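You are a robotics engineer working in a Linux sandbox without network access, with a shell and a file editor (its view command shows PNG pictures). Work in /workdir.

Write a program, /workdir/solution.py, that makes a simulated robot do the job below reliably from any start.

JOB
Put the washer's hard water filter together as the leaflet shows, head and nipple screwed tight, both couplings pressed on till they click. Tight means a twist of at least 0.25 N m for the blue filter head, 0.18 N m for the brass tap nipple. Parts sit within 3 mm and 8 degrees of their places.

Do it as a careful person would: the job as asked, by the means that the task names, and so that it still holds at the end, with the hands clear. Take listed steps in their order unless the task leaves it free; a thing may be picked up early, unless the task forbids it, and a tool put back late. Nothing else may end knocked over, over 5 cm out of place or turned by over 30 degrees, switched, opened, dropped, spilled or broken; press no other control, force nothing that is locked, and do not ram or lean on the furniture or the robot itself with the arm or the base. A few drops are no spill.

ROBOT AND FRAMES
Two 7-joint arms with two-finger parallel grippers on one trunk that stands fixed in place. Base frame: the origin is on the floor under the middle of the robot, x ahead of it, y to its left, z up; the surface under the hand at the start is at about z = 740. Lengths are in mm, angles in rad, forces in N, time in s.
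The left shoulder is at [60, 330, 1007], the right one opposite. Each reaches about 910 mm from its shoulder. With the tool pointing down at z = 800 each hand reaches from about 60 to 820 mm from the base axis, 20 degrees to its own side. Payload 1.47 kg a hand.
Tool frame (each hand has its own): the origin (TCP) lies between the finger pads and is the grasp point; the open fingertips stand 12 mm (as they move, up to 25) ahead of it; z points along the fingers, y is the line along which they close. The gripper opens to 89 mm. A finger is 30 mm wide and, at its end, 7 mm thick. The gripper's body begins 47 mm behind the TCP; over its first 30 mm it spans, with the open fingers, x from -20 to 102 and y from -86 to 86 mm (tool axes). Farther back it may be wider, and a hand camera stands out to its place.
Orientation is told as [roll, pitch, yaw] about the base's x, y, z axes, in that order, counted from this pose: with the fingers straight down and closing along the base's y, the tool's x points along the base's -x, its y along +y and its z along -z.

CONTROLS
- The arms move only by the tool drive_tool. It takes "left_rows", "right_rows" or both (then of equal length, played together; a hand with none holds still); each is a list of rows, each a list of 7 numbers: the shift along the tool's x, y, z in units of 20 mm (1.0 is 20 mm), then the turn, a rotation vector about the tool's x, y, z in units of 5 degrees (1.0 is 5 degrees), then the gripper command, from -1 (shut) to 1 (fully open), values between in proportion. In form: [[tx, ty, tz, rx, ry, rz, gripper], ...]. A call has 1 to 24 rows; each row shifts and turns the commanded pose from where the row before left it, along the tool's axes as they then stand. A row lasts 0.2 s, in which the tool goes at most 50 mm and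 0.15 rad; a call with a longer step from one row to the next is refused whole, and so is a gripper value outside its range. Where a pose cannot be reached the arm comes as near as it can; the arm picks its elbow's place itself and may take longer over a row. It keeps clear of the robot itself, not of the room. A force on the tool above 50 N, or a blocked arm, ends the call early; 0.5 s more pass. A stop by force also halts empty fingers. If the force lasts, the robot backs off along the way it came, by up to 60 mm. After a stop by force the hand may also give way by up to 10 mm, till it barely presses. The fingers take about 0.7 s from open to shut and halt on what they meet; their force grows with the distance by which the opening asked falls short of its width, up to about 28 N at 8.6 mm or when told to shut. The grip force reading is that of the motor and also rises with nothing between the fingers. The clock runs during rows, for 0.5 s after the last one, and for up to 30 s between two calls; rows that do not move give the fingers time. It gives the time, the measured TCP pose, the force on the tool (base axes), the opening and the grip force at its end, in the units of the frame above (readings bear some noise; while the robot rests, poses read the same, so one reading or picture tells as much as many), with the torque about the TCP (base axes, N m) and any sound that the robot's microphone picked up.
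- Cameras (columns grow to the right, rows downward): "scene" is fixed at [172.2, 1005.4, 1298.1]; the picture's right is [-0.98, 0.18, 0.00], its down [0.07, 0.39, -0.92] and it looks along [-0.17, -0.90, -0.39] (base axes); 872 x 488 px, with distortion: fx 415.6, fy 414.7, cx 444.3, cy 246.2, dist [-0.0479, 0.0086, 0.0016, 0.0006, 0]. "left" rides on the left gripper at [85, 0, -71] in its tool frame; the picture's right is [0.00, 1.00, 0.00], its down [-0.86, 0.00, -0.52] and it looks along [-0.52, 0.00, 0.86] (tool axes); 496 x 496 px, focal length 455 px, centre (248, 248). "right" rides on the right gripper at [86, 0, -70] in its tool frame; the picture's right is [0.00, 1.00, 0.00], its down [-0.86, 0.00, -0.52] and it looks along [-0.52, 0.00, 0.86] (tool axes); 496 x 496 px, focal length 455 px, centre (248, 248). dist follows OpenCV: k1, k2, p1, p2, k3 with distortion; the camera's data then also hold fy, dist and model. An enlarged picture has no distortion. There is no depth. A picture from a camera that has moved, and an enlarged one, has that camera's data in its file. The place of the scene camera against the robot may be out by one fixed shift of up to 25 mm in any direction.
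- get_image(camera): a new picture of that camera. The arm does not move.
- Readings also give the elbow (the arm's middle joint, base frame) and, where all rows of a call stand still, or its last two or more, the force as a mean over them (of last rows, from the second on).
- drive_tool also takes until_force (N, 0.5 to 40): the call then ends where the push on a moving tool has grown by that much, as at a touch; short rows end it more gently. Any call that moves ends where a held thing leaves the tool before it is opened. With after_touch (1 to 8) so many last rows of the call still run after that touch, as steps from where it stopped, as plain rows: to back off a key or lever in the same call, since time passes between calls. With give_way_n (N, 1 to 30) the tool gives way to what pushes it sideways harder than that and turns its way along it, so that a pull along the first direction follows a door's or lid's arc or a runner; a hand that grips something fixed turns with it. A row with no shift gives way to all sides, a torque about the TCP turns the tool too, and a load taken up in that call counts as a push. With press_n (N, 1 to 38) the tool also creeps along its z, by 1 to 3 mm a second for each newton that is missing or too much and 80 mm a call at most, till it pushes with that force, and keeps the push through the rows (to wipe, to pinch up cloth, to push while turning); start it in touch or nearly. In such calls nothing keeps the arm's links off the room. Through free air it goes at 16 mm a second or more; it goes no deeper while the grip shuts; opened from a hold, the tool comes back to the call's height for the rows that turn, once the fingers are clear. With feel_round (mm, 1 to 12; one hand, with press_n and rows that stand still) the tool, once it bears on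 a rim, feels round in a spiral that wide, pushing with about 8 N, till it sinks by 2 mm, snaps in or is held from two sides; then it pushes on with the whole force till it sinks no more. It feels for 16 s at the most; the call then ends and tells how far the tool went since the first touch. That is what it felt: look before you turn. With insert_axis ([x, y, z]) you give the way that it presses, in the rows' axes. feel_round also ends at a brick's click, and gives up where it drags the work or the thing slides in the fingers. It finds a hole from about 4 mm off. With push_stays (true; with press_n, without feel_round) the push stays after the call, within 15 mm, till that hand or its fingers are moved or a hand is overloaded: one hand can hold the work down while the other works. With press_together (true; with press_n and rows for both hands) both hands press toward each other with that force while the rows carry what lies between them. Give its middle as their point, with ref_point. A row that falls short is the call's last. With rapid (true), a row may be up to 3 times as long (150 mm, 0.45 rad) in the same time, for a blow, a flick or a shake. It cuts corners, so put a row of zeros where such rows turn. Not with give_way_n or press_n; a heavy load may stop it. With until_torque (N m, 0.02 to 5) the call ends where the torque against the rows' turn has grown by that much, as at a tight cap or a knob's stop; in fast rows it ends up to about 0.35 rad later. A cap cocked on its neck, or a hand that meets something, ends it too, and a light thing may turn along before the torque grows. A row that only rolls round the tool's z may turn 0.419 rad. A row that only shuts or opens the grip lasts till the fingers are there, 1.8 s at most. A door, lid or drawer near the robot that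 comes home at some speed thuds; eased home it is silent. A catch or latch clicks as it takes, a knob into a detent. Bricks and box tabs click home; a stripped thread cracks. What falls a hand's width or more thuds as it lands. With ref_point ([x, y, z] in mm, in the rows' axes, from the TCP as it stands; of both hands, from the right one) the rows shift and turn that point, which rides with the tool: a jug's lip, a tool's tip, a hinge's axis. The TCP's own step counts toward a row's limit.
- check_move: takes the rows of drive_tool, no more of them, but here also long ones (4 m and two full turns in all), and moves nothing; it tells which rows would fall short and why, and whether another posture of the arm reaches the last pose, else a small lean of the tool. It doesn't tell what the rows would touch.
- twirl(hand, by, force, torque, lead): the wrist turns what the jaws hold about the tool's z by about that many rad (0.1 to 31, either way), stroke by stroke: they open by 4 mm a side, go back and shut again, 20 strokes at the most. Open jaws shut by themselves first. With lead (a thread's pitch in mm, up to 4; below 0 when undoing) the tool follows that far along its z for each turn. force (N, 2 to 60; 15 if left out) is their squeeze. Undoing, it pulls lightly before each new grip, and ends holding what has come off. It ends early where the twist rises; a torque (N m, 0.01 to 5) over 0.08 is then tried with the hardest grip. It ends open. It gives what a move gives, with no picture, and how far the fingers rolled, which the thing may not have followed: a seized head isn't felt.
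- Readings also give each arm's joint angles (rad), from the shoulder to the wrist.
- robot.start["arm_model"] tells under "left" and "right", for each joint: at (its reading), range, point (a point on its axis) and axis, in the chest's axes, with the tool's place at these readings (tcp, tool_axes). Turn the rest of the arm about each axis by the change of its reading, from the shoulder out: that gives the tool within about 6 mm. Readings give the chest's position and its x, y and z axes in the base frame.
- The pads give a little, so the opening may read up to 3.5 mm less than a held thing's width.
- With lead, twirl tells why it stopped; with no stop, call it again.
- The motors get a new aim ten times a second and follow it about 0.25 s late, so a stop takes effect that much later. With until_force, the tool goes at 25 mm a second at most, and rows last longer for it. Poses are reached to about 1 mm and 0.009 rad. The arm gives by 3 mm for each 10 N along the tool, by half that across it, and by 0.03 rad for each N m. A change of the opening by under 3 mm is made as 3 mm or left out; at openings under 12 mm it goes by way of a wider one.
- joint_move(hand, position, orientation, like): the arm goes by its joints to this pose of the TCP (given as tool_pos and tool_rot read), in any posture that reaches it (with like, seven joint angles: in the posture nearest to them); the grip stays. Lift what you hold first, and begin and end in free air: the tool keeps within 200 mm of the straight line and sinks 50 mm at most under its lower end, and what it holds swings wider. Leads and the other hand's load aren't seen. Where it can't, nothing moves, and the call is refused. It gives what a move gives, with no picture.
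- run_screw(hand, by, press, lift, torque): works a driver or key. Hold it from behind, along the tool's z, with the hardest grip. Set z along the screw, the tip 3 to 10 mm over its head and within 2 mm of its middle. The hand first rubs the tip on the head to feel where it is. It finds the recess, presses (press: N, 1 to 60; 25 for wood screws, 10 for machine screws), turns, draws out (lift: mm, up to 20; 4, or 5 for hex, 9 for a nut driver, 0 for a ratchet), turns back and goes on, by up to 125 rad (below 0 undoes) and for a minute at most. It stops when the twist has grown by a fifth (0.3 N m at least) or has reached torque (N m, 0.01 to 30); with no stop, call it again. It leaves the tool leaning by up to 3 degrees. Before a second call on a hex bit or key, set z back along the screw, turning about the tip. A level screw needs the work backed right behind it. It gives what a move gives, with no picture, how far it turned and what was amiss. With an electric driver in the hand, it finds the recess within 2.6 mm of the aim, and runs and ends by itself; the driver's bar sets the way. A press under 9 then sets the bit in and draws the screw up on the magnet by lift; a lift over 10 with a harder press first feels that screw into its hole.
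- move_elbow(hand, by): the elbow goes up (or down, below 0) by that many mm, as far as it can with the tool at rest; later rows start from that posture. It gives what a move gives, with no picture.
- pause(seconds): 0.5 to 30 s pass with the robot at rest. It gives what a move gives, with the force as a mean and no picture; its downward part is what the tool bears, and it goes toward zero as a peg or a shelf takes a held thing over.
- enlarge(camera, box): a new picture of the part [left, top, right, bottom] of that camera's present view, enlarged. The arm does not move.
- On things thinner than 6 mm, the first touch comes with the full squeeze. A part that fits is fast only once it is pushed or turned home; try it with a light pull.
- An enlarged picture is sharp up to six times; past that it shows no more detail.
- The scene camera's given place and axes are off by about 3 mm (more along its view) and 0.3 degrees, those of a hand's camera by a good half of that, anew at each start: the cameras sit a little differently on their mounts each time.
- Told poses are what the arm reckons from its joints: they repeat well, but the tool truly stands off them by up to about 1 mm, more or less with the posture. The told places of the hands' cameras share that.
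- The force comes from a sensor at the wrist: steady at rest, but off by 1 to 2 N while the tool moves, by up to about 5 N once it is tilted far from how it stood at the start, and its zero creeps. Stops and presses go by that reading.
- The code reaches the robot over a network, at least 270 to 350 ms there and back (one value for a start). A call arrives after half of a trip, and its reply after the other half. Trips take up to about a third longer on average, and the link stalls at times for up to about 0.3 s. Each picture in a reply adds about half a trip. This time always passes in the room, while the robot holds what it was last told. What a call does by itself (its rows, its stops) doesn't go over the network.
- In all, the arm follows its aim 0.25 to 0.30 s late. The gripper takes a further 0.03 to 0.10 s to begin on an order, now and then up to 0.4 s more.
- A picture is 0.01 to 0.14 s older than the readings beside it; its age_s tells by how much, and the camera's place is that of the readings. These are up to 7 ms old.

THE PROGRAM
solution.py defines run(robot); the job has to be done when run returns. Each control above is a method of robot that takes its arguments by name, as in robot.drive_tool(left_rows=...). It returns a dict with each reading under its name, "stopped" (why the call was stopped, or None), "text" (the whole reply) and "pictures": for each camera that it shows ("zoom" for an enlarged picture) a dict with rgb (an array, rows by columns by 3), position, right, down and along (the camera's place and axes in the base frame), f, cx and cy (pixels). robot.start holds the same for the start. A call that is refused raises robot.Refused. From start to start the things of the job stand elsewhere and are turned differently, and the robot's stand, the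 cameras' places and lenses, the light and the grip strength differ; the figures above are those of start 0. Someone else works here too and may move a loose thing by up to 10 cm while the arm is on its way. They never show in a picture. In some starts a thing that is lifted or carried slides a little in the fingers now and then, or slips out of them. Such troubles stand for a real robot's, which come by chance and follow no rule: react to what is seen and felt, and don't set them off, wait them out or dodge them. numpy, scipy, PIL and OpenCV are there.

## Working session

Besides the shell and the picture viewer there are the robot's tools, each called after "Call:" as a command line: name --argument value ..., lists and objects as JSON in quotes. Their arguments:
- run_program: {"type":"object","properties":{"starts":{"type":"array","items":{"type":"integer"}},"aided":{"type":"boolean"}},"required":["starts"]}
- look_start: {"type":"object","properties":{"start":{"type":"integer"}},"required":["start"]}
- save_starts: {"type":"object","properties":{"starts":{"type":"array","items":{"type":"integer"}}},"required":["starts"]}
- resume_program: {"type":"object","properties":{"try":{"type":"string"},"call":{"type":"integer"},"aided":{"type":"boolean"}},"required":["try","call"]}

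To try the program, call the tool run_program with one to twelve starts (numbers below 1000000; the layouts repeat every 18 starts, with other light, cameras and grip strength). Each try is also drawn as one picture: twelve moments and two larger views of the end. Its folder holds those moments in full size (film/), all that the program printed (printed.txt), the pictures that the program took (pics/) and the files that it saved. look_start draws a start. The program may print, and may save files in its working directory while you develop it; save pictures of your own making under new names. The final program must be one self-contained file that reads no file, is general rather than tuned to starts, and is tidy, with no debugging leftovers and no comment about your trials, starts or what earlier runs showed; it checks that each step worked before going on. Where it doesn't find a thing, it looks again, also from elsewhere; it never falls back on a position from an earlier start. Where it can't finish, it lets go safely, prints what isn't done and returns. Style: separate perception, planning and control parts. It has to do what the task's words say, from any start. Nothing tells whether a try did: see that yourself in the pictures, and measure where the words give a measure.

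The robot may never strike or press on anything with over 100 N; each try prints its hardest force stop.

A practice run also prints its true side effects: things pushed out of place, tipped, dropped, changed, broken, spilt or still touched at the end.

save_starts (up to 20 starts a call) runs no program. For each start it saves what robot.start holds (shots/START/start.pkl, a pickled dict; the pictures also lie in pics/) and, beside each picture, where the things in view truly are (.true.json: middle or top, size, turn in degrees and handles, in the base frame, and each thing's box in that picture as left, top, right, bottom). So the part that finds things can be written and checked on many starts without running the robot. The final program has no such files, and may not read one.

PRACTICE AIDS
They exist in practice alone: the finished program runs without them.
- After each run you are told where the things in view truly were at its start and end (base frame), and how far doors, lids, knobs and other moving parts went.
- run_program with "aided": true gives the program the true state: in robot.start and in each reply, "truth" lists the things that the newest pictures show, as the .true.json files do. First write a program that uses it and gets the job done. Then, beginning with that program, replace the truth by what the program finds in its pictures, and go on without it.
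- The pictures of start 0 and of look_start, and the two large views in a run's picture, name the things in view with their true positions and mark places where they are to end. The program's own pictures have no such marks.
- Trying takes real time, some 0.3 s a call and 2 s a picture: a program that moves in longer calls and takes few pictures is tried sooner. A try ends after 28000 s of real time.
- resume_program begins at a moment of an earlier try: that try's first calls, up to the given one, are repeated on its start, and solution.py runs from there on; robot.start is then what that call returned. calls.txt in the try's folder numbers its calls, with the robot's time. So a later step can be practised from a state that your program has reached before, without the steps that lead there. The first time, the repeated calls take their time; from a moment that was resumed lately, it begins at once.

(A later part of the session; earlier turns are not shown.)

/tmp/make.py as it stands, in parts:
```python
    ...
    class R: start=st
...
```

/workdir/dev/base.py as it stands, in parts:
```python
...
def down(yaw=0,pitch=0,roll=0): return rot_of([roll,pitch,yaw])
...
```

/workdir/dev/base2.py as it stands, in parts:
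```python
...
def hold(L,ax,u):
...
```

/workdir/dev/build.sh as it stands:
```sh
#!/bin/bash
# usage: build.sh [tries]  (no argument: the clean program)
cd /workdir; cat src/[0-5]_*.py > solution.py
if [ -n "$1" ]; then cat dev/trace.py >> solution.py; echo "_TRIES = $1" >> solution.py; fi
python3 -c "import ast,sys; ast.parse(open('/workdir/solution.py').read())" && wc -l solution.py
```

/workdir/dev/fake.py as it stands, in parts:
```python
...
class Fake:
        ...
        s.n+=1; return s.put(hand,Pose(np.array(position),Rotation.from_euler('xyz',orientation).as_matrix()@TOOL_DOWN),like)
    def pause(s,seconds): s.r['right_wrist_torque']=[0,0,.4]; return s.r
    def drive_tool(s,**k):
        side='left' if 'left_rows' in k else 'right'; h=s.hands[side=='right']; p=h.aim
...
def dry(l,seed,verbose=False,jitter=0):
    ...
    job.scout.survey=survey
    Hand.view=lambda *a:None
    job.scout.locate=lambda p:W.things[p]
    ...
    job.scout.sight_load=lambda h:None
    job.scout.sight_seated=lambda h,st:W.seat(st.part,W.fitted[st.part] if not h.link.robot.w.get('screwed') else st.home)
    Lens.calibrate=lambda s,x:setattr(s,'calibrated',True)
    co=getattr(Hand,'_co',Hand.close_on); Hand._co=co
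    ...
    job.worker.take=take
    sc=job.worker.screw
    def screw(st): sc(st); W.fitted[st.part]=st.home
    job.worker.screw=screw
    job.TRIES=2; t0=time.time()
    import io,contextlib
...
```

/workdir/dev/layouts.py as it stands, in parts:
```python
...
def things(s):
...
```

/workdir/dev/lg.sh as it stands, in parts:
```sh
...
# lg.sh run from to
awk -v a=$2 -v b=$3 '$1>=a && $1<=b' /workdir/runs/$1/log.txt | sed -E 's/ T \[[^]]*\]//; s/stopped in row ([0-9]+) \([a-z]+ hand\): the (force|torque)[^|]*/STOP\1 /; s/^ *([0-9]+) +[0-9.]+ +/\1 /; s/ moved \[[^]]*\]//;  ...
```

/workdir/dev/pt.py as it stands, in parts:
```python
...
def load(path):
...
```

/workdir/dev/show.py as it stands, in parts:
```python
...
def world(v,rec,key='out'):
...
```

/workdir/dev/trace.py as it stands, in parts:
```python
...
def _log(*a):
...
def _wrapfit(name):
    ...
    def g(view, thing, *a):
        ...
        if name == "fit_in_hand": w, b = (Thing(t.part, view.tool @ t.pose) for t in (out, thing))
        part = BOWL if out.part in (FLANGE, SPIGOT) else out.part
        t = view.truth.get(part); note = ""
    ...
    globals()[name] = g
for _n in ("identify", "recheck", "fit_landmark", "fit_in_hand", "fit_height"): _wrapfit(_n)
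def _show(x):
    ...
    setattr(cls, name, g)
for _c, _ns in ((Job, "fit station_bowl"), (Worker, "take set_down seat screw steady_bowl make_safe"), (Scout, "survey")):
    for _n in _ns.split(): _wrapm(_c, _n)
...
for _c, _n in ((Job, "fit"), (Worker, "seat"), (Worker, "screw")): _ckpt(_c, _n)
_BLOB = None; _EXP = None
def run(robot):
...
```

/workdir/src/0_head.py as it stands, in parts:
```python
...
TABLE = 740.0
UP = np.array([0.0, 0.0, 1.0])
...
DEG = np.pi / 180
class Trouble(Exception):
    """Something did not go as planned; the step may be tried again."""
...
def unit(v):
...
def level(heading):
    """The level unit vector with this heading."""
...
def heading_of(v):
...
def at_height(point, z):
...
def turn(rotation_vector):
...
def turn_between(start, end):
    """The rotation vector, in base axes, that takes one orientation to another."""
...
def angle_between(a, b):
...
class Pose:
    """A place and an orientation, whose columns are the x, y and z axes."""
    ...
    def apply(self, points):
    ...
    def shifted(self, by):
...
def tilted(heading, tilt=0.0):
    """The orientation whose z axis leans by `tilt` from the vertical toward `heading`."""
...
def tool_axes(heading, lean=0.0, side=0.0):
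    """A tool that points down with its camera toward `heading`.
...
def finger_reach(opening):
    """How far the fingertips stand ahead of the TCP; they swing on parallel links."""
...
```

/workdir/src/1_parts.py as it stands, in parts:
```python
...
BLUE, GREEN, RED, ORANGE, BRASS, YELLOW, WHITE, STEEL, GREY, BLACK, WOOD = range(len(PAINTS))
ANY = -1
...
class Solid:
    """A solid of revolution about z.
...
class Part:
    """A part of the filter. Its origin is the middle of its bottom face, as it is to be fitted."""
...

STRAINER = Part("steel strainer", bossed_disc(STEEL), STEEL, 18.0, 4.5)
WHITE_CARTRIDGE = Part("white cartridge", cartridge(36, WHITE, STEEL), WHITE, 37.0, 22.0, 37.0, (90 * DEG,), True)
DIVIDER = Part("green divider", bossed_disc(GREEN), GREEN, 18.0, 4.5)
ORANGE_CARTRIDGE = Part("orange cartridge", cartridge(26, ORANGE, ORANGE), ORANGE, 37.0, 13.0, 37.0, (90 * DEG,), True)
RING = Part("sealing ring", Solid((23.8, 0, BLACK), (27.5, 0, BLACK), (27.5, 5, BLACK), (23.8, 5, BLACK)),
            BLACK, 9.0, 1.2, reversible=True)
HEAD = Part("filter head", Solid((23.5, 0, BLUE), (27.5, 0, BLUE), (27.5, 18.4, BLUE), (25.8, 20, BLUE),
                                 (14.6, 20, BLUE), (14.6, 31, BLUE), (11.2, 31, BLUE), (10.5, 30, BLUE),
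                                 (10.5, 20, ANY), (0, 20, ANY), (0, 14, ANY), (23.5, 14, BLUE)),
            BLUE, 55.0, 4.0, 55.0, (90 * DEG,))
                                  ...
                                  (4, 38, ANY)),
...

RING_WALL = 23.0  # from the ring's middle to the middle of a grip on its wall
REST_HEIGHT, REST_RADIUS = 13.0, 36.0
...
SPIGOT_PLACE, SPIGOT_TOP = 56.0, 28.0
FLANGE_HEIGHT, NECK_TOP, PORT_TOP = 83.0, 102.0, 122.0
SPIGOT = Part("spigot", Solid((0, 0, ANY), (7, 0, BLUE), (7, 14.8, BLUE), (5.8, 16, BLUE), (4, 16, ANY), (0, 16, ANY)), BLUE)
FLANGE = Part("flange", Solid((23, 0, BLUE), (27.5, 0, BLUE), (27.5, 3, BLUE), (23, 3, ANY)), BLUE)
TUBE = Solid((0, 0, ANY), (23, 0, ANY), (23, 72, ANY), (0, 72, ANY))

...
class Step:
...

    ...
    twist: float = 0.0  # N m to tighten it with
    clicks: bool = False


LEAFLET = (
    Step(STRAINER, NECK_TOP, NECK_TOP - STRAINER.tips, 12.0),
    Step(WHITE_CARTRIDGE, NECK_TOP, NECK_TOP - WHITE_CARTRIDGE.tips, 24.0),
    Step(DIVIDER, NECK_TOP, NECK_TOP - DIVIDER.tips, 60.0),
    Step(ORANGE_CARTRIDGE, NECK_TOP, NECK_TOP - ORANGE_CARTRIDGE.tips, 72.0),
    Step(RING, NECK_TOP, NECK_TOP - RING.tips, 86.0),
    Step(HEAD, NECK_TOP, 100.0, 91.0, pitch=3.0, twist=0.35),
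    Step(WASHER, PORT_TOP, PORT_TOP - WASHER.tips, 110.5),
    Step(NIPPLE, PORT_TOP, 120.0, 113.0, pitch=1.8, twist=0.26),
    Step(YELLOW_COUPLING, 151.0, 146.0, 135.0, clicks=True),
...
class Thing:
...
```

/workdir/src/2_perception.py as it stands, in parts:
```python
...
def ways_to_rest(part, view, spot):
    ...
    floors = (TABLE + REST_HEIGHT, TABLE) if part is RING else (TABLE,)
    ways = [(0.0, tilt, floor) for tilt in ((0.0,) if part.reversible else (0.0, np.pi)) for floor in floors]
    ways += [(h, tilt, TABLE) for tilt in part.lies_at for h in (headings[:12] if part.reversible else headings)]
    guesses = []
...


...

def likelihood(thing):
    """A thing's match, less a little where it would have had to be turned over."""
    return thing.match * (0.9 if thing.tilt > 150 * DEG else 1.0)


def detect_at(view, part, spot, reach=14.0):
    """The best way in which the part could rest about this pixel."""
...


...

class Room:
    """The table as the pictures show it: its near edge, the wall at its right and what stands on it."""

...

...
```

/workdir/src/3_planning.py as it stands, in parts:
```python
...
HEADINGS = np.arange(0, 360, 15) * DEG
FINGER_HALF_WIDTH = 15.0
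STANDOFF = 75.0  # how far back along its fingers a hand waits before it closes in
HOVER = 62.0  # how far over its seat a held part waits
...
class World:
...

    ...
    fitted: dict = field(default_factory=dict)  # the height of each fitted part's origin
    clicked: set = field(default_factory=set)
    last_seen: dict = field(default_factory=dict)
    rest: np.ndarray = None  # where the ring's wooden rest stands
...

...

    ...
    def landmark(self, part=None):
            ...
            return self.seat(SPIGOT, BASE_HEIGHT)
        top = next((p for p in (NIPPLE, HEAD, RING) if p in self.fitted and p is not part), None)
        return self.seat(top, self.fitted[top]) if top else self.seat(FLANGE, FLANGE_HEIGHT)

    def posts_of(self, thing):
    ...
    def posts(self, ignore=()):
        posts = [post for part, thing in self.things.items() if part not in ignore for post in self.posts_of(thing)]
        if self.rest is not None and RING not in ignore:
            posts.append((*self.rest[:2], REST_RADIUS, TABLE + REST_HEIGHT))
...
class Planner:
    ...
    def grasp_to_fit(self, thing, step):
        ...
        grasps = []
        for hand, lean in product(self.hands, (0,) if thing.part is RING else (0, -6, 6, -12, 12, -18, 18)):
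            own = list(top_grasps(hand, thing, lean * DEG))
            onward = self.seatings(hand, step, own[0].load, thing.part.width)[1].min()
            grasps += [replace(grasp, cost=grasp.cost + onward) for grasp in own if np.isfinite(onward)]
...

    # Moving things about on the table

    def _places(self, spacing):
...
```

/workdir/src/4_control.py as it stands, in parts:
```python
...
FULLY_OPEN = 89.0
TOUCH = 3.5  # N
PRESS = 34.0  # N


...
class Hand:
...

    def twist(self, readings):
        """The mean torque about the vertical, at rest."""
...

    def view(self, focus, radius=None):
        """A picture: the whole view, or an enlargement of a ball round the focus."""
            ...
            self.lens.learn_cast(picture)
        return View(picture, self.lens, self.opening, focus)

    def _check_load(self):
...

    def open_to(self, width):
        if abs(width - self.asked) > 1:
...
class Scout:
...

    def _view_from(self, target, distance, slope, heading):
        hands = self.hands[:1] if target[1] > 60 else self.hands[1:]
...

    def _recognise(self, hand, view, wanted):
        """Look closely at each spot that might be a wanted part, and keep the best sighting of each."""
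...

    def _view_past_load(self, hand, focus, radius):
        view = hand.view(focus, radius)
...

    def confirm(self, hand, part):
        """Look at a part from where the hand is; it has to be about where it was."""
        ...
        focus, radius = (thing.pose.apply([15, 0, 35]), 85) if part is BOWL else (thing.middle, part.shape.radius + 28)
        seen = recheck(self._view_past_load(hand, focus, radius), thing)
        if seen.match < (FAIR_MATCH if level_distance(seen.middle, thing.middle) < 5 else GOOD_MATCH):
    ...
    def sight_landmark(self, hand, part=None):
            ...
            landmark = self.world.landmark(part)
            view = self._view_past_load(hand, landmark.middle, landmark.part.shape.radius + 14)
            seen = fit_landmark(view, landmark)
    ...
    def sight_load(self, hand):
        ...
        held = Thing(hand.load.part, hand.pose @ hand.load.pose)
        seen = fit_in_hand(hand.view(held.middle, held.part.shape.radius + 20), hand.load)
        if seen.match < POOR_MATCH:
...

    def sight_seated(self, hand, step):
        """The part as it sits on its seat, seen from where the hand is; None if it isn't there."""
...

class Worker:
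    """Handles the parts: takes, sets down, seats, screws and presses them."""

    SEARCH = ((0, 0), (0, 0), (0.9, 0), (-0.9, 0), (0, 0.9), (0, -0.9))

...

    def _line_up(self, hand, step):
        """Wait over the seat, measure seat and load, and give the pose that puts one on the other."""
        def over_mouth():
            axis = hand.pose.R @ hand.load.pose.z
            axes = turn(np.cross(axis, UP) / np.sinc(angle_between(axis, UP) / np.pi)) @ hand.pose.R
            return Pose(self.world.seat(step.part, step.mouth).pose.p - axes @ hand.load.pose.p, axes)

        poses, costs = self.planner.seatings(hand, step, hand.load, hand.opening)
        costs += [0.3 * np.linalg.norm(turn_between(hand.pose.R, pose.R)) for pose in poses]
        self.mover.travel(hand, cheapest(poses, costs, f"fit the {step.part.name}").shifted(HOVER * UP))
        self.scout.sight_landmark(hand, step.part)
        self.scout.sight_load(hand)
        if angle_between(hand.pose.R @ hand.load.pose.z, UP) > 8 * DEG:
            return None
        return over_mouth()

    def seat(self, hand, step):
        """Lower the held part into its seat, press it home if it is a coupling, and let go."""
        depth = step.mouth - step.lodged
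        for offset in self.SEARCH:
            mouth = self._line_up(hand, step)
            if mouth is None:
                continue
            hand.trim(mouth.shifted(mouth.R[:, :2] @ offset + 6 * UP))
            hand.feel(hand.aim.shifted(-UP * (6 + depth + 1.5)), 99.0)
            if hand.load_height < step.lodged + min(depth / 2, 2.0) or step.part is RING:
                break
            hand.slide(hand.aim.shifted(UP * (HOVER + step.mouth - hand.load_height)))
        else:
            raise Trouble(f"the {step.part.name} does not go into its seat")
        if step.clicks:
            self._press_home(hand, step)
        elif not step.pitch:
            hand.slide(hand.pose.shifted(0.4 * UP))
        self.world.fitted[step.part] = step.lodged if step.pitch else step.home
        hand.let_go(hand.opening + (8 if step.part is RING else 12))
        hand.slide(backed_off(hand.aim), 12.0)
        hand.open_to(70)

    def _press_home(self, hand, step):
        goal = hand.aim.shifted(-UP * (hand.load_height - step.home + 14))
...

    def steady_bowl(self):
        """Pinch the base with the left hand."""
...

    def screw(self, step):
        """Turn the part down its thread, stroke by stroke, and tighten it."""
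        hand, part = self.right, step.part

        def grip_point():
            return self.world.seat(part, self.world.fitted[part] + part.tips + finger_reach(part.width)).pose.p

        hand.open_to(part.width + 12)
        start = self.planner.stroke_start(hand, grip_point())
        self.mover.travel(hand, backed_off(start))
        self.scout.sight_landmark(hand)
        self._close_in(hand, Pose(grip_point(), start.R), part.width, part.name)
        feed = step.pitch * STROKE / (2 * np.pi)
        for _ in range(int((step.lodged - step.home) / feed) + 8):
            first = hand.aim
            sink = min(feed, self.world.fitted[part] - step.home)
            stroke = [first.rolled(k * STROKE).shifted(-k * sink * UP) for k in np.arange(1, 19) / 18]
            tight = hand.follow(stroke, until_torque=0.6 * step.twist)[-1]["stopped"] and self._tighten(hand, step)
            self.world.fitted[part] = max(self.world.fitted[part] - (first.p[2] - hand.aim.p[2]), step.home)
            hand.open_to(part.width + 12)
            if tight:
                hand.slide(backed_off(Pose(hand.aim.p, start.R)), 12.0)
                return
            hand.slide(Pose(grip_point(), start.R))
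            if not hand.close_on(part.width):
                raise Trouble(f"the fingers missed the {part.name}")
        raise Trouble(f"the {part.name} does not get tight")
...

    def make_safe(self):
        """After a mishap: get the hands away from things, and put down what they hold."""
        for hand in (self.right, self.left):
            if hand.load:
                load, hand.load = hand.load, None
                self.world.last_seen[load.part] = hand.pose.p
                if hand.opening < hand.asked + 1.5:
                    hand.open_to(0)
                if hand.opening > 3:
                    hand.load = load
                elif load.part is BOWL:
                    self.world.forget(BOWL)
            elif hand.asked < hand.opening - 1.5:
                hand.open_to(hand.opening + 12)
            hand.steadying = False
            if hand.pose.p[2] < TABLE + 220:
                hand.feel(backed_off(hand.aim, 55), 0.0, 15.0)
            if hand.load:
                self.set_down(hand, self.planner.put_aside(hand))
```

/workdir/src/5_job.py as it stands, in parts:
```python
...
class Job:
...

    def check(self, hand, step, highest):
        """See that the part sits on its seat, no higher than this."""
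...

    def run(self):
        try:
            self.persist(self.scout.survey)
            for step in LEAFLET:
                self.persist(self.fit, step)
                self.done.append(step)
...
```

```bash
cd /workdir && python3 - <<'EOF'
import re
def sub(f, a, b, n=1):
    s=open(f).read(); assert s.count(a)>=1, (f,a[:60]); 
    if n==1: assert s.count(a)==1, (f,a[:60],s.count(a))
    open(f,'w').write(s.replace(a,b))
def between(f, a, b, new):
    s=open(f).read(); i=s.index(a); j=s.index(b,i) if b else len(s)
    open(f,'w').write(s[:i]+new+s[j:])
P='src/1_parts.py'
sub(P,'STEEL, 18.0, 4.5)','STEEL, 18.0, 5.5)'); sub(P,'GREEN, 18.0, 4.5)','GREEN, 18.0, 5.5)')
sub(P,'BLACK, 9.0, 1.2,','BLACK, 9.0, 1.5,')
sub(P,'RING_WALL = 23.0  #','RING_BORE, NECK_RADIUS = 23.8, 23.0\nRING_WALL = 23.0  #')
sub(P,'TUBE = Solid(','ROD = Part("rod", Solid((0, 0, ANY), (5, 0, ANY), (5, 1, WHITE), (3.2, 3, WHITE), (0, 3, ANY)), WHITE)\nTUBE = Solid(')
sub(P,'FLANGE_HEIGHT, NECK_TOP, PORT_TOP = 83.0, 102.0, 122.0','FLANGE_HEIGHT, ROD_HEIGHT, NECK_TOP, PORT_TOP = 83.0, 98.8, 102.0, 122.0')
sub(P,'''    clicks: bool = False

''','''    clicks: bool = False

    @property
    def drops_in(self):
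        """Whether the part falls into a hollow when it is let go."""
        return not (self.pitch or self.clicks or self.part is RING)

''')
sub(P,'twist=0.35','twist=0.45'); sub(P,'twist=0.26','twist=0.3')

V='src/2_perception.py'
sub(V,'''    ways = [(0.0, tilt, floor) for tilt in ((0.0,) if part.reversible else (0.0, np.pi)) for floor in floors]
''','''    ways = [(0.0, 0.0, floor) for floor in floors]
''')
between(V,'def likelihood(thing):','def detect_at','''def likelihood(thing):
    return thing.match


''')
sub(V,'''class Room:''','''def fit_caught(view, ring):
    """The ring as it would hang with one side caught on the rim of the neck."""
    guesses = [Thing(RING, Pose(at_height(ring.pose.p, TABLE + NECK_TOP - 22 * np.sin(tilt)), tilted(heading, tilt)))
               for tilt, heading in product((10 * DEG, 20 * DEG), HEADINGS[::2])]
    return refine(view, best_match(view, guesses, 3.0, 1.0), np.array([2.0, 2.0, 2.0, 0.1, 0.1, 0.0]))


class Room:''')

L='src/3_planning.py'
sub(L,'''    clicked: set = field(default_factory=set)
''','''    fast: set = field(default_factory=set)  # the parts that were felt to get tight or heard to click
''')
sub(L,'''        top = next((p for p in (NIPPLE, HEAD, RING) if p in self.fitted and p is not part), None)
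        return self.seat(top, self.fitted[top]) if top else self.seat(FLANGE, FLANGE_HEIGHT)
''','''        for top in (NIPPLE, HEAD):
            if top in self.fitted:
                return self.seat(top, self.fitted[top])
        return self.seat(ROD, ROD_HEIGHT) if RING in self.fitted else self.seat(FLANGE, FLANGE_HEIGHT)
''')
sub(L,'''        if self.rest is not None and RING not in ignore:''','''        if BOWL not in self.things and BOWL in self.last_seen:
            posts.append((*self.last_seen[BOWL][:2], 130.0, TABLE + 185))
        if self.rest is not None and RING not in ignore:''')
sub(L,'''        for hand, lean in product(self.hands, (0,) if thing.part is RING else (0, -6, 6, -12, 12, -18, 18)):
            own = list(top_grasps(hand, thing, lean * DEG))
''','''        for hand, lean in product(self.hands, (0.0,) if thing.part is RING else LEANS):
            own = list(top_grasps(hand, thing, lean))
''')
sub(L,'FINGER_HALF_WIDTH = 15.0\n','LEANS = np.array([0, -6, 6, -12, 12, -18, 18]) * DEG\nFINGER_HALF_WIDTH = 15.0\n')
sub(L,'''    # Moving things about on the table
''','''    def grasp_on_seat(self, step):
        """The best grasp of a part that is on its seat."""
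        seat = self.world.seat(step.part, self.world.fitted[step.part])
        grasps, costs = [], []
        for hand, lean in product(self.hands, LEANS):
            grasp = next(top_grasps(hand, seat, lean))
            poses, ratings = self.seatings(hand, step, grasp.load, grasp.width)
            grasps += [replace(grasp, pose=pose.shifted(UP * (self.world.fitted[step.part] - step.mouth))) for pose in poses]
            costs += list(grasp.cost + ratings)
        return cheapest(grasps, costs, f"take hold of the {step.part.name}")

    def fingertips_at(self, tips, opening, headings):
        """A hand and its pose, pointing down, with the middle of its fingertips here."""
        poses = [fingers_at(tips, tool_axes(heading), opening) for heading in headings]
        costs = [self.rate_landings(hand, poses, opening, [BOWL]) for hand in self.hands]
        return cheapest(list(product(self.hands, poses)), np.concatenate(costs), "reach the top of the filter")

    # Moving things about on the table
''')

C='src/4_control.py'
sub(C,'''TOUCH = 3.5  # N
''','''TOUCH = 3.5  # N
NUDGE = 12.0  # N
''')
between(C,'    def twist(self, readings):','    def view(self','')
sub(C,'''        return View(picture, self.lens, self.opening, focus)
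''','''        view = View(picture, self.lens, self.opening, focus)
        if self.load and past_load:
            view.cover((view.tool @ self.load.pose).apply(outline_points(self.load.part)), 1.5)
        return view
''')
sub(C,'def view(self, focus, radius=None):','def view(self, focus, radius=None, past_load=True):')
sub(C,'''    def open_to(self, width):''','''    def twirl(self, twist, pitch):
        """Screw down what stands between the fingers, by a good turn; tell whether it is tight."""
        reply = self.link.call("twirl", hand=self.side, by=8.0, force=20, torque=twist, lead=pitch)
        self.aim, self.asked = self.pose, min(self.opening, FULLY_OPEN)
        return "rose to the torque" in reply["text"]

    def open_to(self, width):''')
between(C,'    def _view_from(self','    def _recognise','''    def _take_up(self, hands, target, distance, slope, heading):
        """Bring one of the hands to where its camera looks at the target."""
        hand, pose = self.mover.planner.viewpoint(hands, target, distance, slope, heading)
        if not hand.load:
            hand.open_to(FULLY_OPEN)
        self.mover.travel(hand, pose)
        return hand

    def _view_from(self, target, distance, slope, heading):
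        hand = self._take_up(self.hands[:1] if target[1] > 60 else self.hands[1:], target, distance, slope, heading)
        return hand, hand.view(target)

''')
between(C,'    def _view_past_load','    def confirm','')
sub(C,'recheck(self._view_past_load(hand, focus, radius), thing)','recheck(hand.view(focus, radius), thing)')
sub(C,'self._view_past_load(hand, landmark.middle, landmark.part.shape.radius + 14)','hand.view(landmark.middle, landmark.part.shape.radius + 14)')
sub(C,'hand.view(held.middle, held.part.shape.radius + 20), hand.load)','hand.view(held.middle, held.part.shape.radius + 20, past_load=False), hand.load)')
between(C,'    def sight_seated(self','class Worker:','''    def inspect(self, step):
        """The part as it sits on its seat: seen from above if that is a hollow, else from the side."""
        bowl = self.locate(BOWL)
        seat = self.world.seat(step.part, (step.home + step.mouth) / 2)
        hand = min(self.hands, key=lambda hand: np.linalg.norm(hand.pose.p - seat.middle))
        if step.drops_in:
            self._take_up([hand], self.world.seat(step.part, step.mouth).pose.p, 190, 62 * DEG, heading_of(hand.pose.R[:, 0]))
            self.sight_landmark(hand)
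        else:
            self._take_up([hand], (seat.middle + bowl.middle) / 2, 260, 35 * DEG, bowl.heading + 70 * DEG)
            self.confirm(hand, BOWL)
        seat = self.world.seat(step.part, (step.home + step.mouth) / 2)
        view = hand.view(seat.middle, (step.mouth - step.home + step.part.shape.height) / 3 + step.part.shape.radius + 8)
        seen = fit_height(view, seat, step.home - 3, step.mouth + 4)
        return max(seen, fit_caught(view, seat), key=likelihood) if step.part is RING else seen


''')
sub(C,'''    SEARCH = ((0, 0), (0, 0), (0.9, 0), (-0.9, 0), (0, 0.9), (0, -0.9))''','''    SEARCH = ((0, 0), (-1.2, 0), (0, 1.1), (0, -1.1), (1.2, 0), (0, 0), (-2.4, 0), (-1.2, 1.4), (-1.2, -1.4), (2.4, 0))''')
between(C,'    def _line_up(self','    def steady_bowl','''    def _line_up(self, hand, step):
        """Wait over the seat, measure seat and load, and give the pose that puts one on the other."""
        for _ in range(3):
            poses, costs = self.planner.seatings(hand, step, hand.load, hand.opening)
            costs += [0.3 * np.linalg.norm(turn_between(hand.pose.R, pose.R)) for pose in poses]
            self.mover.travel(hand, cheapest(poses, costs, f"fit the {step.part.name}").shifted(HOVER * UP))
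            self.scout.sight_landmark(hand, step.part)
            self.scout.sight_load(hand)
            axis = hand.pose.R @ hand.load.pose.z
            if angle_between(axis, UP) < 8 * DEG:
                axes = turn(np.cross(axis, UP) / np.sinc(angle_between(axis, UP) / np.pi)) @ hand.pose.R
                return Pose(self.world.seat(step.part, step.mouth).pose.p - axes @ hand.load.pose.p, axes)
        raise Trouble(f"the {step.part.name} does not hang straight")

    def _lower_in(self, hand, step):
        """Lower the held part into its seat, trying places round about if it meets the rim."""
        depth = step.mouth - step.lodged
        for offset in self.SEARCH:
            mouth = self._line_up(hand, step)
            hand.trim(mouth.shifted(mouth.R[:, :2] @ offset + 5 * UP))
            hand.feel(hand.aim.shifted(-UP * (5 + depth + 2)), 99.0, NUDGE if step.drops_in or step.clicks else TOUCH)
            if hand.load_height < step.lodged + min(0.6 * depth, 2.5):
                return
            hand.slide(hand.aim.shifted(UP * (HOVER + step.mouth - hand.load_height)))
        raise Trouble(f"the {step.part.name} does not go into its seat")

    def _hook_on(self, hand, step):
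        """Hook the ring's far side over the neck, draw it snug and tip the held side down."""
        mouth = self._line_up(hand, step)
        middle = mouth.apply(hand.load.pose.p)
        far = unit(at_height(middle - mouth.p, 0.0))
        hook = middle + RING_BORE * far

        def hooked(tilt, out, up):
            return Pose(hook + out * far + up * UP, turn(np.cross(UP, far) * tilt)) @ mouth.shifted(-hook)

        hand.trim(hooked(12 * DEG, 4.0, 6.0))
        hand.feel(hooked(12 * DEG, 4.0, -2.5), 99.0)
        hand.slide(hooked(12 * DEG, -1.5, -2.5), 1.5)
        hand.follow([hooked(tilt * DEG, -1.5, -2.5 - (12 - tilt) / 5) for tilt in range(11, 1, -1)], until_force=TOUCH)

    def _press_home(self, hand, step):
        goal = hand.aim.shifted(-UP * (hand.load_height - step.home + 14))
        replies = hand.follow(hand.line(hand.aim, goal, 1.2), until_force=PRESS)
        hand.slide(hand.pose)
        if any("click" in reply["text"] for reply in replies):
            self.world.fast.add(step.part)

    @staticmethod
    def _leave(hand):
        hand.let_go(hand.opening + (8 if hand.load.part is RING else 12))
        hand.slide(backed_off(hand.aim), 12.0)

    def seat(self, hand, step):
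        """Put the held part on its seat, press it home if it is a coupling, and let go."""
        if step.part is RING:
            self._hook_on(hand, step)
        else:
            self._lower_in(hand, step)
        if step.clicks:
            self._press_home(hand, step)
        elif not step.pitch:
            hand.slide(hand.pose.shifted(0.4 * UP))
        self.world.fitted[step.part] = step.lodged if step.pitch else step.home
        self._leave(hand)

    def press_again(self, step):
        """Take hold of a coupling on its seat and press it home."""
        grasp = self.planner.grasp_on_seat(step)
        hand = grasp.hand
        hand.open_to(grasp.opening)
        self.mover.travel(hand, backed_off(grasp.pose))
        self._close_in(hand, grasp.pose, grasp.width, step.part.name)
        hand.load = grasp.load
        self._press_home(hand, step)
        self._leave(hand)

    def tamp(self, step):
        """With the fingertips, push a part that sticks out of its hollow down to the rim."""
        opening = 13.0
        hand, pose = self.planner.fingertips_at(self.world.seat(step.part, step.mouth + 1).pose.p, opening, HEADINGS)
        hand.open_to(opening)
        self.mover.travel(hand, backed_off(pose))
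        hand.feel(pose, 30.0, NUDGE)
        hand.slide(backed_off(hand.aim), 12.0)

    def coax(self, ring):
        """With one fingertip, stroke the caught side of the ring off the rim and down the neck."""
        opening, high = 70.0, -level(heading_of(ring.pose.z))
        path = [self.world.seat(RING, z).pose.p + (r - opening / 2) * high for r, z in ((14, 113), (24.2, 104), (24.2, 93))]
        hand, pose = self.planner.fingertips_at(path[0], opening, heading_of(high) + np.array([-np.pi, np.pi]) / 2)
        hand.open_to(opening)
        self.mover.travel(hand, backed_off(pose))
        hand.slide(pose)
        for point in path[1:]:
            hand.feel(pose.shifted(point - path[0]), 99.0, 8.0)
        hand.slide(backed_off(hand.aim), 12.0)

''')
between(C,'    def screw(self, step):','    def make_safe','''    def screw(self, step):
        """With the base held, turn the part down its thread till it is tight."""
        hand, part = self.right, step.part

        def grip_point(height):
            return self.world.seat(part, height + part.tips + finger_reach(part.width)).pose.p

        self.steady_bowl()
        height = self.world.fitted[part]
        hand.open_to(part.width + 12)
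        start = self.planner.stroke_start(hand, grip_point(height))
        self.mover.travel(hand, backed_off(start))
        self.scout.sight_landmark(hand)
        self._close_in(hand, Pose(grip_point(height), start.R), part.width, part.name)
        for _ in range(6):
            if hand.twirl(step.twist, step.pitch):
                self.world.fast.add(part)
                break
            height = max(height - step.pitch * 8.0 / (2 * np.pi), step.home)
            hand.slide(Pose(grip_point(height), start.R))
        self.world.fitted[part] = step.home
        hand.open_to(part.width + 12)
        hand.slide(backed_off(hand.aim), 12.0)
        self.free_bowl()

''')
between(C,'    def make_safe',None,'''    def make_safe(self):
        """After a mishap: get the hands away from things, and put down what they hold."""
        for hand in (self.right, self.left):
            if hand.load:
                load, hand.load = hand.load, None
                self.world.last_seen[load.part] = hand.pose.p
                if hand.opening < hand.asked + 1.5:
                    hand.open_to(0)
                if hand.opening > 3:
                    hand.load = load
                elif load.part is BOWL:
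                    self.world.forget(BOWL)
            elif hand.asked < hand.opening - 1.5:
                hand.open_to(hand.opening + 12)
            hand.steadying = False
            if hand.pose.p[2] < TABLE + 220:
                hand.feel(backed_off(hand.aim, 55), 0.0, 15.0)
        for hand in (self.right, self.left):
            if hand.load:
                self.scout.locate(BOWL)
                self.set_down(hand, self.planner.put_aside(hand))


''')

J='src/5_job.py'
between(J,'    def check(self','    def run(self','''    def is_home(self, step):
        """Look at a fitted part; tell whether it is where it belongs and fast, and how it was seen."""
        seen = self.scout.inspect(step)
        height = seen.pose.p[2] - TABLE
        if step.drops_in and step.part is not ORANGE_CARTRIDGE:
            return seen.match < GOOD_MATCH or height + step.part.shape.height < step.mouth + 6, seen
        if seen.match < POOR_MATCH:
            del self.world.fitted[step.part]
            self.world.last_seen[step.part] = self.world.things[BOWL].pose.p
            raise Trouble(f"the {step.part.name} is not on its seat")
        self.world.fitted[step.part] = max(height, step.home)
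        loose = (step.pitch or step.clicks) and step.part not in self.world.fast
        return not loose and height < step.home + 3 and seen.tilt < 8 * DEG, seen

    def fit(self, step):
        """One step of the leaflet: put the part on its seat, work it home and see that it is."""
        if step.part not in self.world.fitted:
            self.station_bowl()
            self.scout.calibrate(self.worker.right)
            self.worker.seat(self.fetch(step), step)
        for _ in range(4):
            home, seen = self.is_home(step)
            if home:
                self.world.fitted[step.part] = step.home
                return
            if step.pitch:
                self.station_bowl()
                self.worker.screw(step)
            elif step.clicks:
                self.worker.press_again(step)
            elif step.part is RING:
                self.worker.coax(seen)
            else:
                self.worker.tamp(step)
        raise Trouble(f"the {step.part.name} does not go home")

''')
sub(J,'for step in LEAFLET:\n','for step in LEAFLET[len(self.done):]:\n')

T='dev/trace.py'
sub(T,'"fit_in_hand", "fit_height"): _wrapfit','"fit_in_hand", "fit_height", "fit_caught"): _wrapfit')
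sub(T,'out.part in (FLANGE, SPIGOT)','out.part in (FLANGE, SPIGOT, ROD)')
sub(T,'"take set_down seat screw steady_bowl make_safe"), (Scout, "survey")','"take set_down seat screw steady_bowl make_safe press_again tamp coax"), (Scout, "survey inspect")')
sub(T,'_BLOB = None;','''_ih = Job.is_home
def _is_home(self, step):
    if not _LENIENT: 
        out = _ih(self, step); _log("HOME", out[0]); return out
    old = self.world.fitted[step.part]
    try: out = _ih(self, step)
    except Trouble as e:
        if "not on its seat" not in str(e): raise
        out = (False, None)
    self.world.fitted[step.part] = old
    ok = not step.pitch or step.part in self.world.fast or old == step.home
    _log("HOME", out[0], "taken as", ok); return ok, out[1]
Job.is_home = _is_home
_LENIENT = False
_BLOB = None;''')

F='dev/fake.py'
sub(F,"    def pause(s,seconds): s.r['right_wrist_torque']=[0,0,.4]; return s.r\n","    def twirl(s,**k): s.r=dict(s.r,text='rose to the torque'); return s.r\n")
sub(F,"Hand.view=lambda *a:None","Hand.view=lambda *a,**k:None")
between(F,"    job.scout.sight_seated=","    Lens.calibrate=","    globals()['fit_height']=lambda v,t,lo,hi:replace(W.seat(t.part,W.fitted[t.part]),match=1.); globals()['fit_caught']=lambda v,t:t\n")
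between(F,"    sc=job.worker.screw","    job.TRIES=2","")
EOF
grep -n "likelihood" src/*.py | wc -l; timeout 550 python3 dev/fake.py "[1,3,8,0,5,7]"
```

```text
8
1 OK  14s jm79 st[440. -40.]75 bowl:l0/0 stee:r0/0 whit:r0/1 gree:r6/5 oran:r0/0 seal:l0/0 head:l0/1 scre:l0/0 tap:l0/0 tap:l30/1 tap:l0/1 yell:r30/2 yell:r0/2 grey:r55/4 grey:r12/11 
3 OK  11s jm77 st[ 460. -180.]55 bowl:l0/0 stee:r0/3 whit:r0/0 gree:r0/0 oran:l0/2 seal:l0/0 head:l0/2 scre:r6/6 tap:r30/2 tap:r0/0 yell:r30/8 yell:r0/0 grey:r60/7 grey:r12/11 
8 OK  7s jm83 st[ 500. -120.]75 bowl:l0/0 stee:l0/0 whit:r0/0 gree:r0/2 oran:r0/0 seal:l0/0 head:r0/0 scre:r0/2 tap:r10/4 tap:r30/1 tap:r0/0 yell:r10/1 yell:r30/1 yell:r0/0 grey:l30/4 grey:l12/11 
0 OK  9s jm81 st[500.  40.]75 bowl:r0/0 stee:l0/0 whit:r0/4 gree:l6/6 oran:r0/2 seal:l0/0 head:r0/0 scre:r0/1 tap:r35/3 tap:r0/2 yell:r30/1 yell:r0/3 grey:l55/6 grey:l12/12 
5 OK  13s jm83 st[520.  20.]75 bowl:r0/1 stee:l0/0 whit:l0/2 gree:l0/1 oran:l0/0 seal:r10/8 head:r0/1 scre:r0/4 tap:r30/1 tap:r0/0 yell:r10/0 yell:r30/1 yell:r0/0 grey:r55/10 grey:r12/14 
7 OK  11s jm86 st[440. -60.]75 bowl:r0/0 stee:l0/0 whit:l0/0 gree:r0/1 oran:r0/0 seal:l0/4 head:l0/0 scre:l0/4 tap:r20/4 tap:r30/1 tap:r0/0 yell:r30/1 yell:r0/1 grey:r50/10 grey:r12/11 
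```

```bash
cd /workdir && dev/build.sh 3 && echo "_LENIENT = True" >> solution.py
```

```text
2126 solution.py
```

Call:
run_program --starts '[1,3,8,0,5,7]' --aided true

```text
start 1: the program ran to its end; ended at 478 s after 223 calls; force stops 0; side effects: none; picture: runs/022_start1/film.png
truly, at the start (base frame, mm): clear filter bowl middle [410.0, -29.0, 791.0], turned 119.0 degrees; steel strainer middle [657.0, -140.0, 746.0], turned -144.0 degrees; white pleated cartridge middle [466.0, 210.0, 758.0], turned -83.0 degrees; green divider middle [405.0, -309.0, 746.0], turned -61.0 degrees; orange descaler cartridge middle [448.0, 105.0, 753.0], turned 14.0 degrees; black sealing ring middle [554.0, 54.0, 755.0], turned -90.0 degrees; red screen washer middle [561.0, -92.0, 747.0], turned -81.0 degrees; blue filter head middle [521.0, -156.0, 755.0], turned -173.0 degrees; brass tap nipple middle [390.0, -167.0, 754.0], turned -122.0 degrees; yellow hose coupling middle [489.0, -326.0, 752.0], turned -106.0 degrees; grey hose coupling middle [615.0, -241.0, 752.0], turned -144.0 degrees; wooden ring rest middle [554.0, 54.0, 746.0], turned -90.0 degrees
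truly, at the end (base frame, mm): clear filter bowl middle [449.0, -23.0, 791.0], turned 77.0 degrees; steel strainer middle [444.0, -42.0, 758.0], turned -134.0 degrees; white pleated cartridge middle [445.0, -42.0, 782.0], turned -84.0 degrees; orange descaler cartridge middle [445.0, -42.0, 825.0], turned 16.0 degrees; black sealing ring middle [445.0, -42.0, 828.0], turned -87.0 degrees; red screen washer middle [561.0, -92.0, 747.0], turned -81.0 degrees; blue filter head middle [444.0, -42.0, 846.0], turned 178.0 degrees; brass tap nipple middle [390.0, -167.0, 754.0], turned -122.0 degrees; grey hose coupling middle [615.0, -241.0, 752.0], turned -144.0 degrees; wooden ring rest middle [554.0, 54.0, 746.0], turned -90.0 degrees; leaflet middle [835.0, -89.0, 873.0], turned -93.0 degrees
Trying again: no clear way for the right hand.
Trying again: no clear way for the right hand.
Trying again: no clear way for the right hand.
Giving up: too many tries.
While clearing up: no clear way for the right hand.
Not fitted: filter head, screen washer, tap nipple, yellow coupling, grey coupling.

start 3: the program ran to its end; ended at 386 s after 194 calls; force stops 0; side effects: filter ring on the floor; picture: runs/022_start3/film.png
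truly, at the start (base frame, mm): clear filter bowl middle [427.0, -190.0, 791.0], turned 178.0 degrees; steel strainer middle [597.0, -159.0, 746.0], turned -6.0 degrees; white pleated cartridge middle [421.0, 139.0, 758.0], turned 92.0 degrees; green divider middle [458.0, 62.0, 746.0], turned -132.0 degrees; orange descaler cartridge middle [541.0, 236.0, 753.0], turned -10.0 degrees; black sealing ring middle [571.0, 31.0, 755.0], turned -74.0 degrees; red screen washer middle [475.0, -271.0, 747.0], turned -19.0 degrees; blue filter head middle [404.0, -81.0, 755.0], turned -97.0 degrees; brass tap nipple middle [616.0, -211.0, 754.0], turned 177.0 degrees; yellow hose coupling middle [438.0, -383.0, 752.0], turned 170.0 degrees; grey hose coupling middle [586.0, -359.0, 752.0], turned -152.0 degrees; wooden ring rest middle [571.0, 31.0, 746.0], turned -74.0 degrees; leaflet middle [825.0, -19.0, 873.0], turned -70.0 degrees
truly, at the end (base frame, mm): clear filter bowl middle [366.0, 40.0, 791.0], turned 70.0 degrees; steel strainer middle [359.0, 22.0, 758.0], turned 2.0 degrees; white pleated cartridge middle [359.0, 22.0, 782.0], turned 82.0 degrees; orange descaler cartridge middle [360.0, 22.0, 825.0], turned -18.0 degrees; black sealing ring middle [1089.0, 954.0, 39.0], turned -106.0 degrees; red screen washer middle [475.0, -271.0, 747.0], turned -19.0 degrees; blue filter head middle [404.0, -81.0, 755.0], turned -97.0 degrees; brass tap nipple middle [616.0, -211.0, 754.0], turned 177.0 degrees; yellow hose coupling middle [438.0, -383.0, 752.0], turned 170.0 degrees; grey hose coupling middle [586.0, -359.0, 752.0], turned -152.0 degrees
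Trying again: the sealing ring has slipped.
Trying again: the sealing ring has slipped.
Trying again: the sealing ring is nowhere to be seen.
Giving up: too many tries.
Not fitted: sealing ring, filter head, screen washer, tap nipple, yellow coupling, grey coupling.

start 8: the program ran to its end; ended at 846 s after 384 calls; force stops 0; side effects: filter screen on the floor; picture: runs/022_start8/film.png
truly, at the start (base frame, mm): clear filter bowl middle [521.0, -108.0, 791.0], turned -37.0 degrees; steel strainer middle [558.0, 8.0, 746.0], turned 129.0 degrees; white pleated cartridge middle [495.0, 92.0, 758.0], turned 153.0 degrees; green divider middle [734.0, -261.0, 746.0], turned -144.0 degrees; orange descaler cartridge middle [668.0, -148.0, 753.0], turned 153.0 degrees; black sealing ring middle [622.0, 102.0, 755.0], turned -98.0 degrees; red screen washer middle [744.0, -356.0, 747.0], turned -15.0 degrees; blue filter head middle [631.0, -274.0, 755.0], turned 87.0 degrees; brass tap nipple middle [756.0, -174.0, 754.0], turned -119.0 degrees; yellow hose coupling middle [738.0, -93.0, 752.0], turned 1.0 degrees; grey hose coupling middle [505.0, -295.0, 752.0], turned -115.0 degrees; wooden ring rest middle [622.0, 102.0, 746.0], turned -98.0 degrees
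truly, at the end (base frame, mm): clear filter bowl middle [504.0, -106.0, 791.0], turned 74.0 degrees; steel strainer middle [498.0, -125.0, 758.0], turned 136.0 degrees; white pleated cartridge middle [499.0, -125.0, 782.0], turned 153.0 degrees; green divider middle [499.0, -125.0, 806.0], turned -148.0 degrees; black sealing ring middle [499.0, -126.0, 828.0], turned -116.0 degrees; red screen washer middle [-61.0, -411.0, 19.0], turned 25.0 degrees; blue filter head middle [499.0, -125.0, 846.0], turned 75.0 degrees; brass tap nipple middle [493.0, -83.0, 766.0], turned 5.0 degrees; yellow hose coupling middle [738.0, -93.0, 752.0], turned 1.0 degrees; grey hose coupling middle [505.0, -295.0, 752.0], turned -115.0 degrees; wooden ring rest middle [622.0, 101.0, 746.0], turned -98.0 degrees; leaflet middle [923.0, -110.0, 873.0], turned -88.0 degrees
Trying again: the tap nipple does not go into its seat.
Trying again: no clear way for the right hand.
Trying again: no clear way for the right hand.
Giving up: too many tries.
While clearing up: no clear way for the right hand.
Not fitted: tap nipple, yellow coupling, grey coupling.

start 0: the program ran to its end; ended at 684 s after 354 calls; force stops 0; side effects: none; picture: runs/022_start0/film.png
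truly, at the start (base frame, mm): clear filter bowl middle [519.0, -184.0, 791.0], turned 158.0 degrees; steel strainer middle [378.0, -144.0, 746.0], turned 96.0 degrees; white pleated cartridge middle [436.0, -304.0, 758.0], turned -18.0 degrees; green divider middle [726.0, 39.0, 746.0], turned 151.0 degrees; orange descaler cartridge middle [394.0, 40.0, 753.0], turned -152.0 degrees; black sealing ring middle [543.0, -73.0, 755.0], turned -83.0 degrees; red screen washer middle [549.0, -495.0, 747.0], turned 160.0 degrees; blue filter head middle [634.0, -202.0, 755.0], turned -14.0 degrees; brass tap nipple middle [356.0, -380.0, 754.0], turned 145.0 degrees; yellow hose coupling middle [373.0, -299.0, 752.0], turned -140.0 degrees; grey hose coupling middle [439.0, -394.0, 752.0], turned -134.0 degrees; wooden ring rest middle [543.0, -73.0, 746.0], turned -83.0 degrees; white guide roller middle [590.0, 320.0, 748.0], turned -90.0 degrees
truly, at the end (base frame, mm): clear filter bowl middle [512.0, 61.0, 791.0], turned 83.0 degrees; steel strainer middle [510.0, 41.0, 758.0], turned 112.0 degrees; white pleated cartridge middle [510.0, 41.0, 782.0], turned -70.0 degrees; green divider middle [509.0, 41.0, 806.0], turned 152.0 degrees; orange descaler cartridge middle [510.0, 42.0, 825.0], turned -149.0 degrees; black sealing ring middle [510.0, 41.0, 828.0], turned -89.0 degrees; red screen washer middle [510.0, 47.0, 868.0], turned 153.0 degrees; blue filter head middle [510.0, 42.0, 846.0], turned -18.0 degrees; brass tap nipple middle [356.0, -380.0, 754.0], turned 145.0 degrees; yellow hose coupling middle [373.0, -299.0, 752.0], turned -140.0 degrees; grey hose coupling middle [439.0, -394.0, 752.0], turned -134.0 degrees
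Trying again: the white cartridge does not go into its seat.
Trying again: the orange cartridge has slipped.
Trying again: no clear way for the left hand.
Trying again: no clear way for the left hand.
Trying again: no clear way for the left hand.
Giving up: too many tries.
Not fitted: tap nipple, yellow coupling, grey coupling.

start 5: the program ran to its end; ended at 955 s after 428 calls; force stops 0; side effects: none; picture: runs/022_start5/film.png
truly, at the start (base frame, mm): clear filter bowl middle [700.0, -211.0, 791.0], turned -115.0 degrees; steel strainer middle [650.0, 156.0, 746.0], turned -124.0 degrees; white pleated cartridge middle [703.0, 90.0, 758.0], turned 7.0 degrees; green divider middle [539.0, -118.0, 746.0], turned -80.0 degrees; orange descaler cartridge middle [646.0, 245.0, 753.0], turned -144.0 degrees; black sealing ring middle [754.0, -6.0, 755.0], turned -72.0 degrees; red screen washer middle [563.0, -384.0, 747.0], turned 87.0 degrees; blue filter head middle [615.0, -41.0, 755.0], turned 134.0 degrees; brass tap nipple middle [500.0, -218.0, 754.0], turned 157.0 degrees; yellow hose coupling middle [605.0, -133.0, 752.0], turned -81.0 degrees; grey hose coupling middle [603.0, -428.0, 752.0], turned -145.0 degrees
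truly, at the end (base frame, mm): clear filter bowl middle [523.0, 39.0, 791.0], turned 75.0 degrees; steel strainer middle [518.0, 20.0, 758.0], turned -144.0 degrees; white pleated cartridge middle [518.0, 19.0, 782.0], turned -3.0 degrees; green divider middle [518.0, 19.0, 806.0], turned -93.0 degrees; orange descaler cartridge middle [518.0, 20.0, 825.0], turned -145.0 degrees; black sealing ring middle [518.0, 19.0, 828.0], turned -82.0 degrees; blue filter head middle [518.0, 20.0, 846.0], turned 122.0 degrees; brass tap nipple middle [518.0, 20.0, 872.0], turned -72.0 degrees; yellow hose coupling middle [518.0, 20.0, 898.0], turned 107.0 degrees; grey hose coupling middle [620.0, 181.0, 763.0], turned -138.0 degrees
Trying again: the sealing ring has slipped.
Trying again: the spigot does not show clearly.
Trying again: the spigot does not show clearly.
Trying again: the spigot does not show clearly.
Giving up: too many tries.
Not fitted: grey coupling.

start 7: the program ran to its end; ended at 237 s after 118 calls; force stops 0; side effects: none; picture: runs/022_start7/film.png
truly, at the start (base frame, mm): clear filter bowl middle [551.0, -101.0, 791.0], turned 41.0 degrees; steel strainer middle [428.0, -184.0, 746.0], turned 60.0 degrees; white pleated cartridge middle [589.0, 191.0, 758.0], turned -177.0 degrees; green divider middle [382.0, 59.0, 746.0], turned -66.0 degrees; orange descaler cartridge middle [669.0, -173.0, 753.0], turned 135.0 degrees; black sealing ring middle [717.0, 7.0, 755.0], turned -120.0 degrees; red screen washer middle [373.0, -126.0, 747.0], turned 120.0 degrees; blue filter head middle [537.0, 30.0, 755.0], turned 124.0 degrees; brass tap nipple middle [748.0, -89.0, 754.0], turned 107.0 degrees; yellow hose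 coupling middle [558.0, -245.0, 752.0], turned 148.0 degrees; grey hose coupling middle [549.0, -403.0, 752.0], turned 104.0 degrees
truly, at the end (base frame, mm): clear filter bowl middle [446.0, -41.0, 791.0], turned 75.0 degrees; steel strainer middle [449.0, -67.0, 848.0], turned 63.0 degrees; white pleated cartridge middle [500.0, 160.0, 758.0], turned -100.0 degrees; green divider middle [382.0, 59.0, 746.0], turned -66.0 degrees; orange descaler cartridge middle [669.0, -173.0, 753.0], turned 135.0 degrees; black sealing ring middle [717.0, 7.0, 755.0], turned -120.0 degrees; red screen washer middle [373.0, -126.0, 747.0], turned 120.0 degrees; blue filter head middle [537.0, 30.0, 755.0], turned 124.0 degrees; brass tap nipple middle [748.0, -89.0, 754.0], turned 107.0 degrees; yellow hose coupling middle [558.0, -245.0, 752.0], turned 148.0 degrees; grey hose coupling middle [549.0, -403.0, 752.0], turned 104.0 degrees
Trying again: the filter bowl is not where it was.
Trying again: the flange does not show clearly.
Giving up: too many tries.
Not fitted: white cartridge, green divider, orange cartridge, sealing ring, filter head, screen washer, tap nipple, yellow coupling, grey coupling.
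```

```bash
cd /workdir && for s in 1 3 8 0 5 7; do echo "== $s"; grep -E "TROUBLE|CRASH|REFUSED|HOME|END|CALIB" runs/022_start$s/log.txt | sed -E 's/^ *([0-9]+) +[0-9.]+ +/\1 /' | cut -c1-150 | tr '\n' ';' | sed 's/HOME True taken as True/ok/g'; echo; done
```

```text
== 1
46 CALIBRATED 0.24 [-1.3  0.3  0.5] [-0.2  0.3  0.7];66 ok;86 ok;106 ok;127 ok;138 CALIBRATED 0.21 [-1.4 -0.3 -1.8] [ 1.4 -0.7  0.2];161 HOME False taken as True;198 HOME False taken as False;222 TROUBLE NoWay no clear way for the right hand;223 TROUBLE NoWay no clear way for the right hand;223 TROUBLE NoWay no clear way for the right hand;223 END 5 cpu 47;
== 3
48 CALIBRATED 0.13 [-0.1  0.5  2.1] [-1.3 -0.2 -0.1];68 ok;87 ok;108 ok;119 CALIBRATED 0.06 [ 0.3 -0.7  1.3] [-0.3  0.2 -0. ];139 ok;146 TROUBLE Trouble the sealing ring has slipped;161 TROUBLE Trouble the sealing ring has slipped;193 TROUBLE Trouble the sealing ring is nowhere to be seen;194 END 4 cpu 52;
== 8
44 CALIBRATED 0.21 [-0.3  0.7 -1.9] [0.9 1.5 1. ];55 CALIBRATED 0.17 [ 2.8 -0.3 -0.9] [ 0.9  0.1 -1.1];76 ok;97 ok;117 ok;137 ok;160 HOME False taken as True;180 HOME False taken as False;207 ok;230 ok;316 TROUBLE Trouble the tap nipple does not go into its seat;354 HOME False taken as False;384 TROUBLE NoWay no clear way for the right hand;384 TROUBLE NoWay no clear way for the right hand;384 END 7 cpu 53;
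== 0
50 CALIBRATED 0.09 [-1.4  2.5  0. ] [-1.8 -0.5  0.3];60 CALIBRATED 0.10 [-0.5  1.   0.1] [-1.   0.   0.2];80 ok;155 TROUBLE Trouble the white cartridge does not go into its seat;164 TROUBLE Replan ;182 ok;209 ok;218 TROUBLE Trouble the orange cartridge has slipped;245 ok;269 ok;288 HOME False taken as False;315 ok;338 ok;340 REFUSED joint_move joint_move was refused: it found no way there; nothing moved;341 REFUSED joint_move joint_move was refused: it found no way there; nothing moved;341 TROUBLE NoWay no clear way for the left hand;341 REFUSED joint_move joint_move was refused: it found no way there; nothing moved;342 REFUSED joint_move joint_move was refused: it found no way there; nothing moved;343 REFUSED joint_move joint_move was refused: it found no way there; nothing moved;343 TROUBLE NoWay no clear way for the left hand;343 REFUSED joint_move joint_move was refused: it found no way there; nothing moved;344 REFUSED joint_move joint_move was refused: it found no way there; nothing moved;345 REFUSED joint_move joint_move was refused: it found no way there; nothing moved;345 TROUBLE NoWay no clear way for the left hand;346 END 7 cpu 64;
== 5
51 CALIBRATED 0.11 [ 1.   1.  -1.7] [ 0.4 -1.2 -1.1];61 CALIBRATED 0.15 [ 0.1  0.8 -0. ] [-0.6 -2.7 -1.6];81 ok;101 ok;122 ok;142 ok;150 TROUBLE Trouble the sealing ring has slipped;179 ok;200 HOME False taken as False;226 ok;247 HOME False taken as True;278 HOME False taken as False;304 ok;340 HOME False taken as True;361 REFUSED joint_move joint_move was refused: it found no way there; nothing moved;361 REFUSED joint_move joint_move was refused: it found no way there; nothing moved;362 REFUSED joint_move joint_move was refused: it found no way there; nothing moved;382 TROUBLE Trouble the spigot does not show clearly;403 TROUBLE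 Trouble the spigot does not show clearly;419 TROUBLE Trouble the spigot does not show clearly;425 END 9 cpu 68;
== 7
27 TROUBLE Trouble the filter bowl is not where it was;54 CALIBRATED 0.14 [-1.3  0.3  0.5] [-0.6 -1.4 -0.3];64 CALIBRATED 0.17 [0.3 0.6 1.4] [-1.1  2.1  1.1];84 ok;105 TROUBLE Trouble the flange does not show clearly;114 TROUBLE Replan ;117 TROUBLE Replan ;118 END 1 cpu 48;
```

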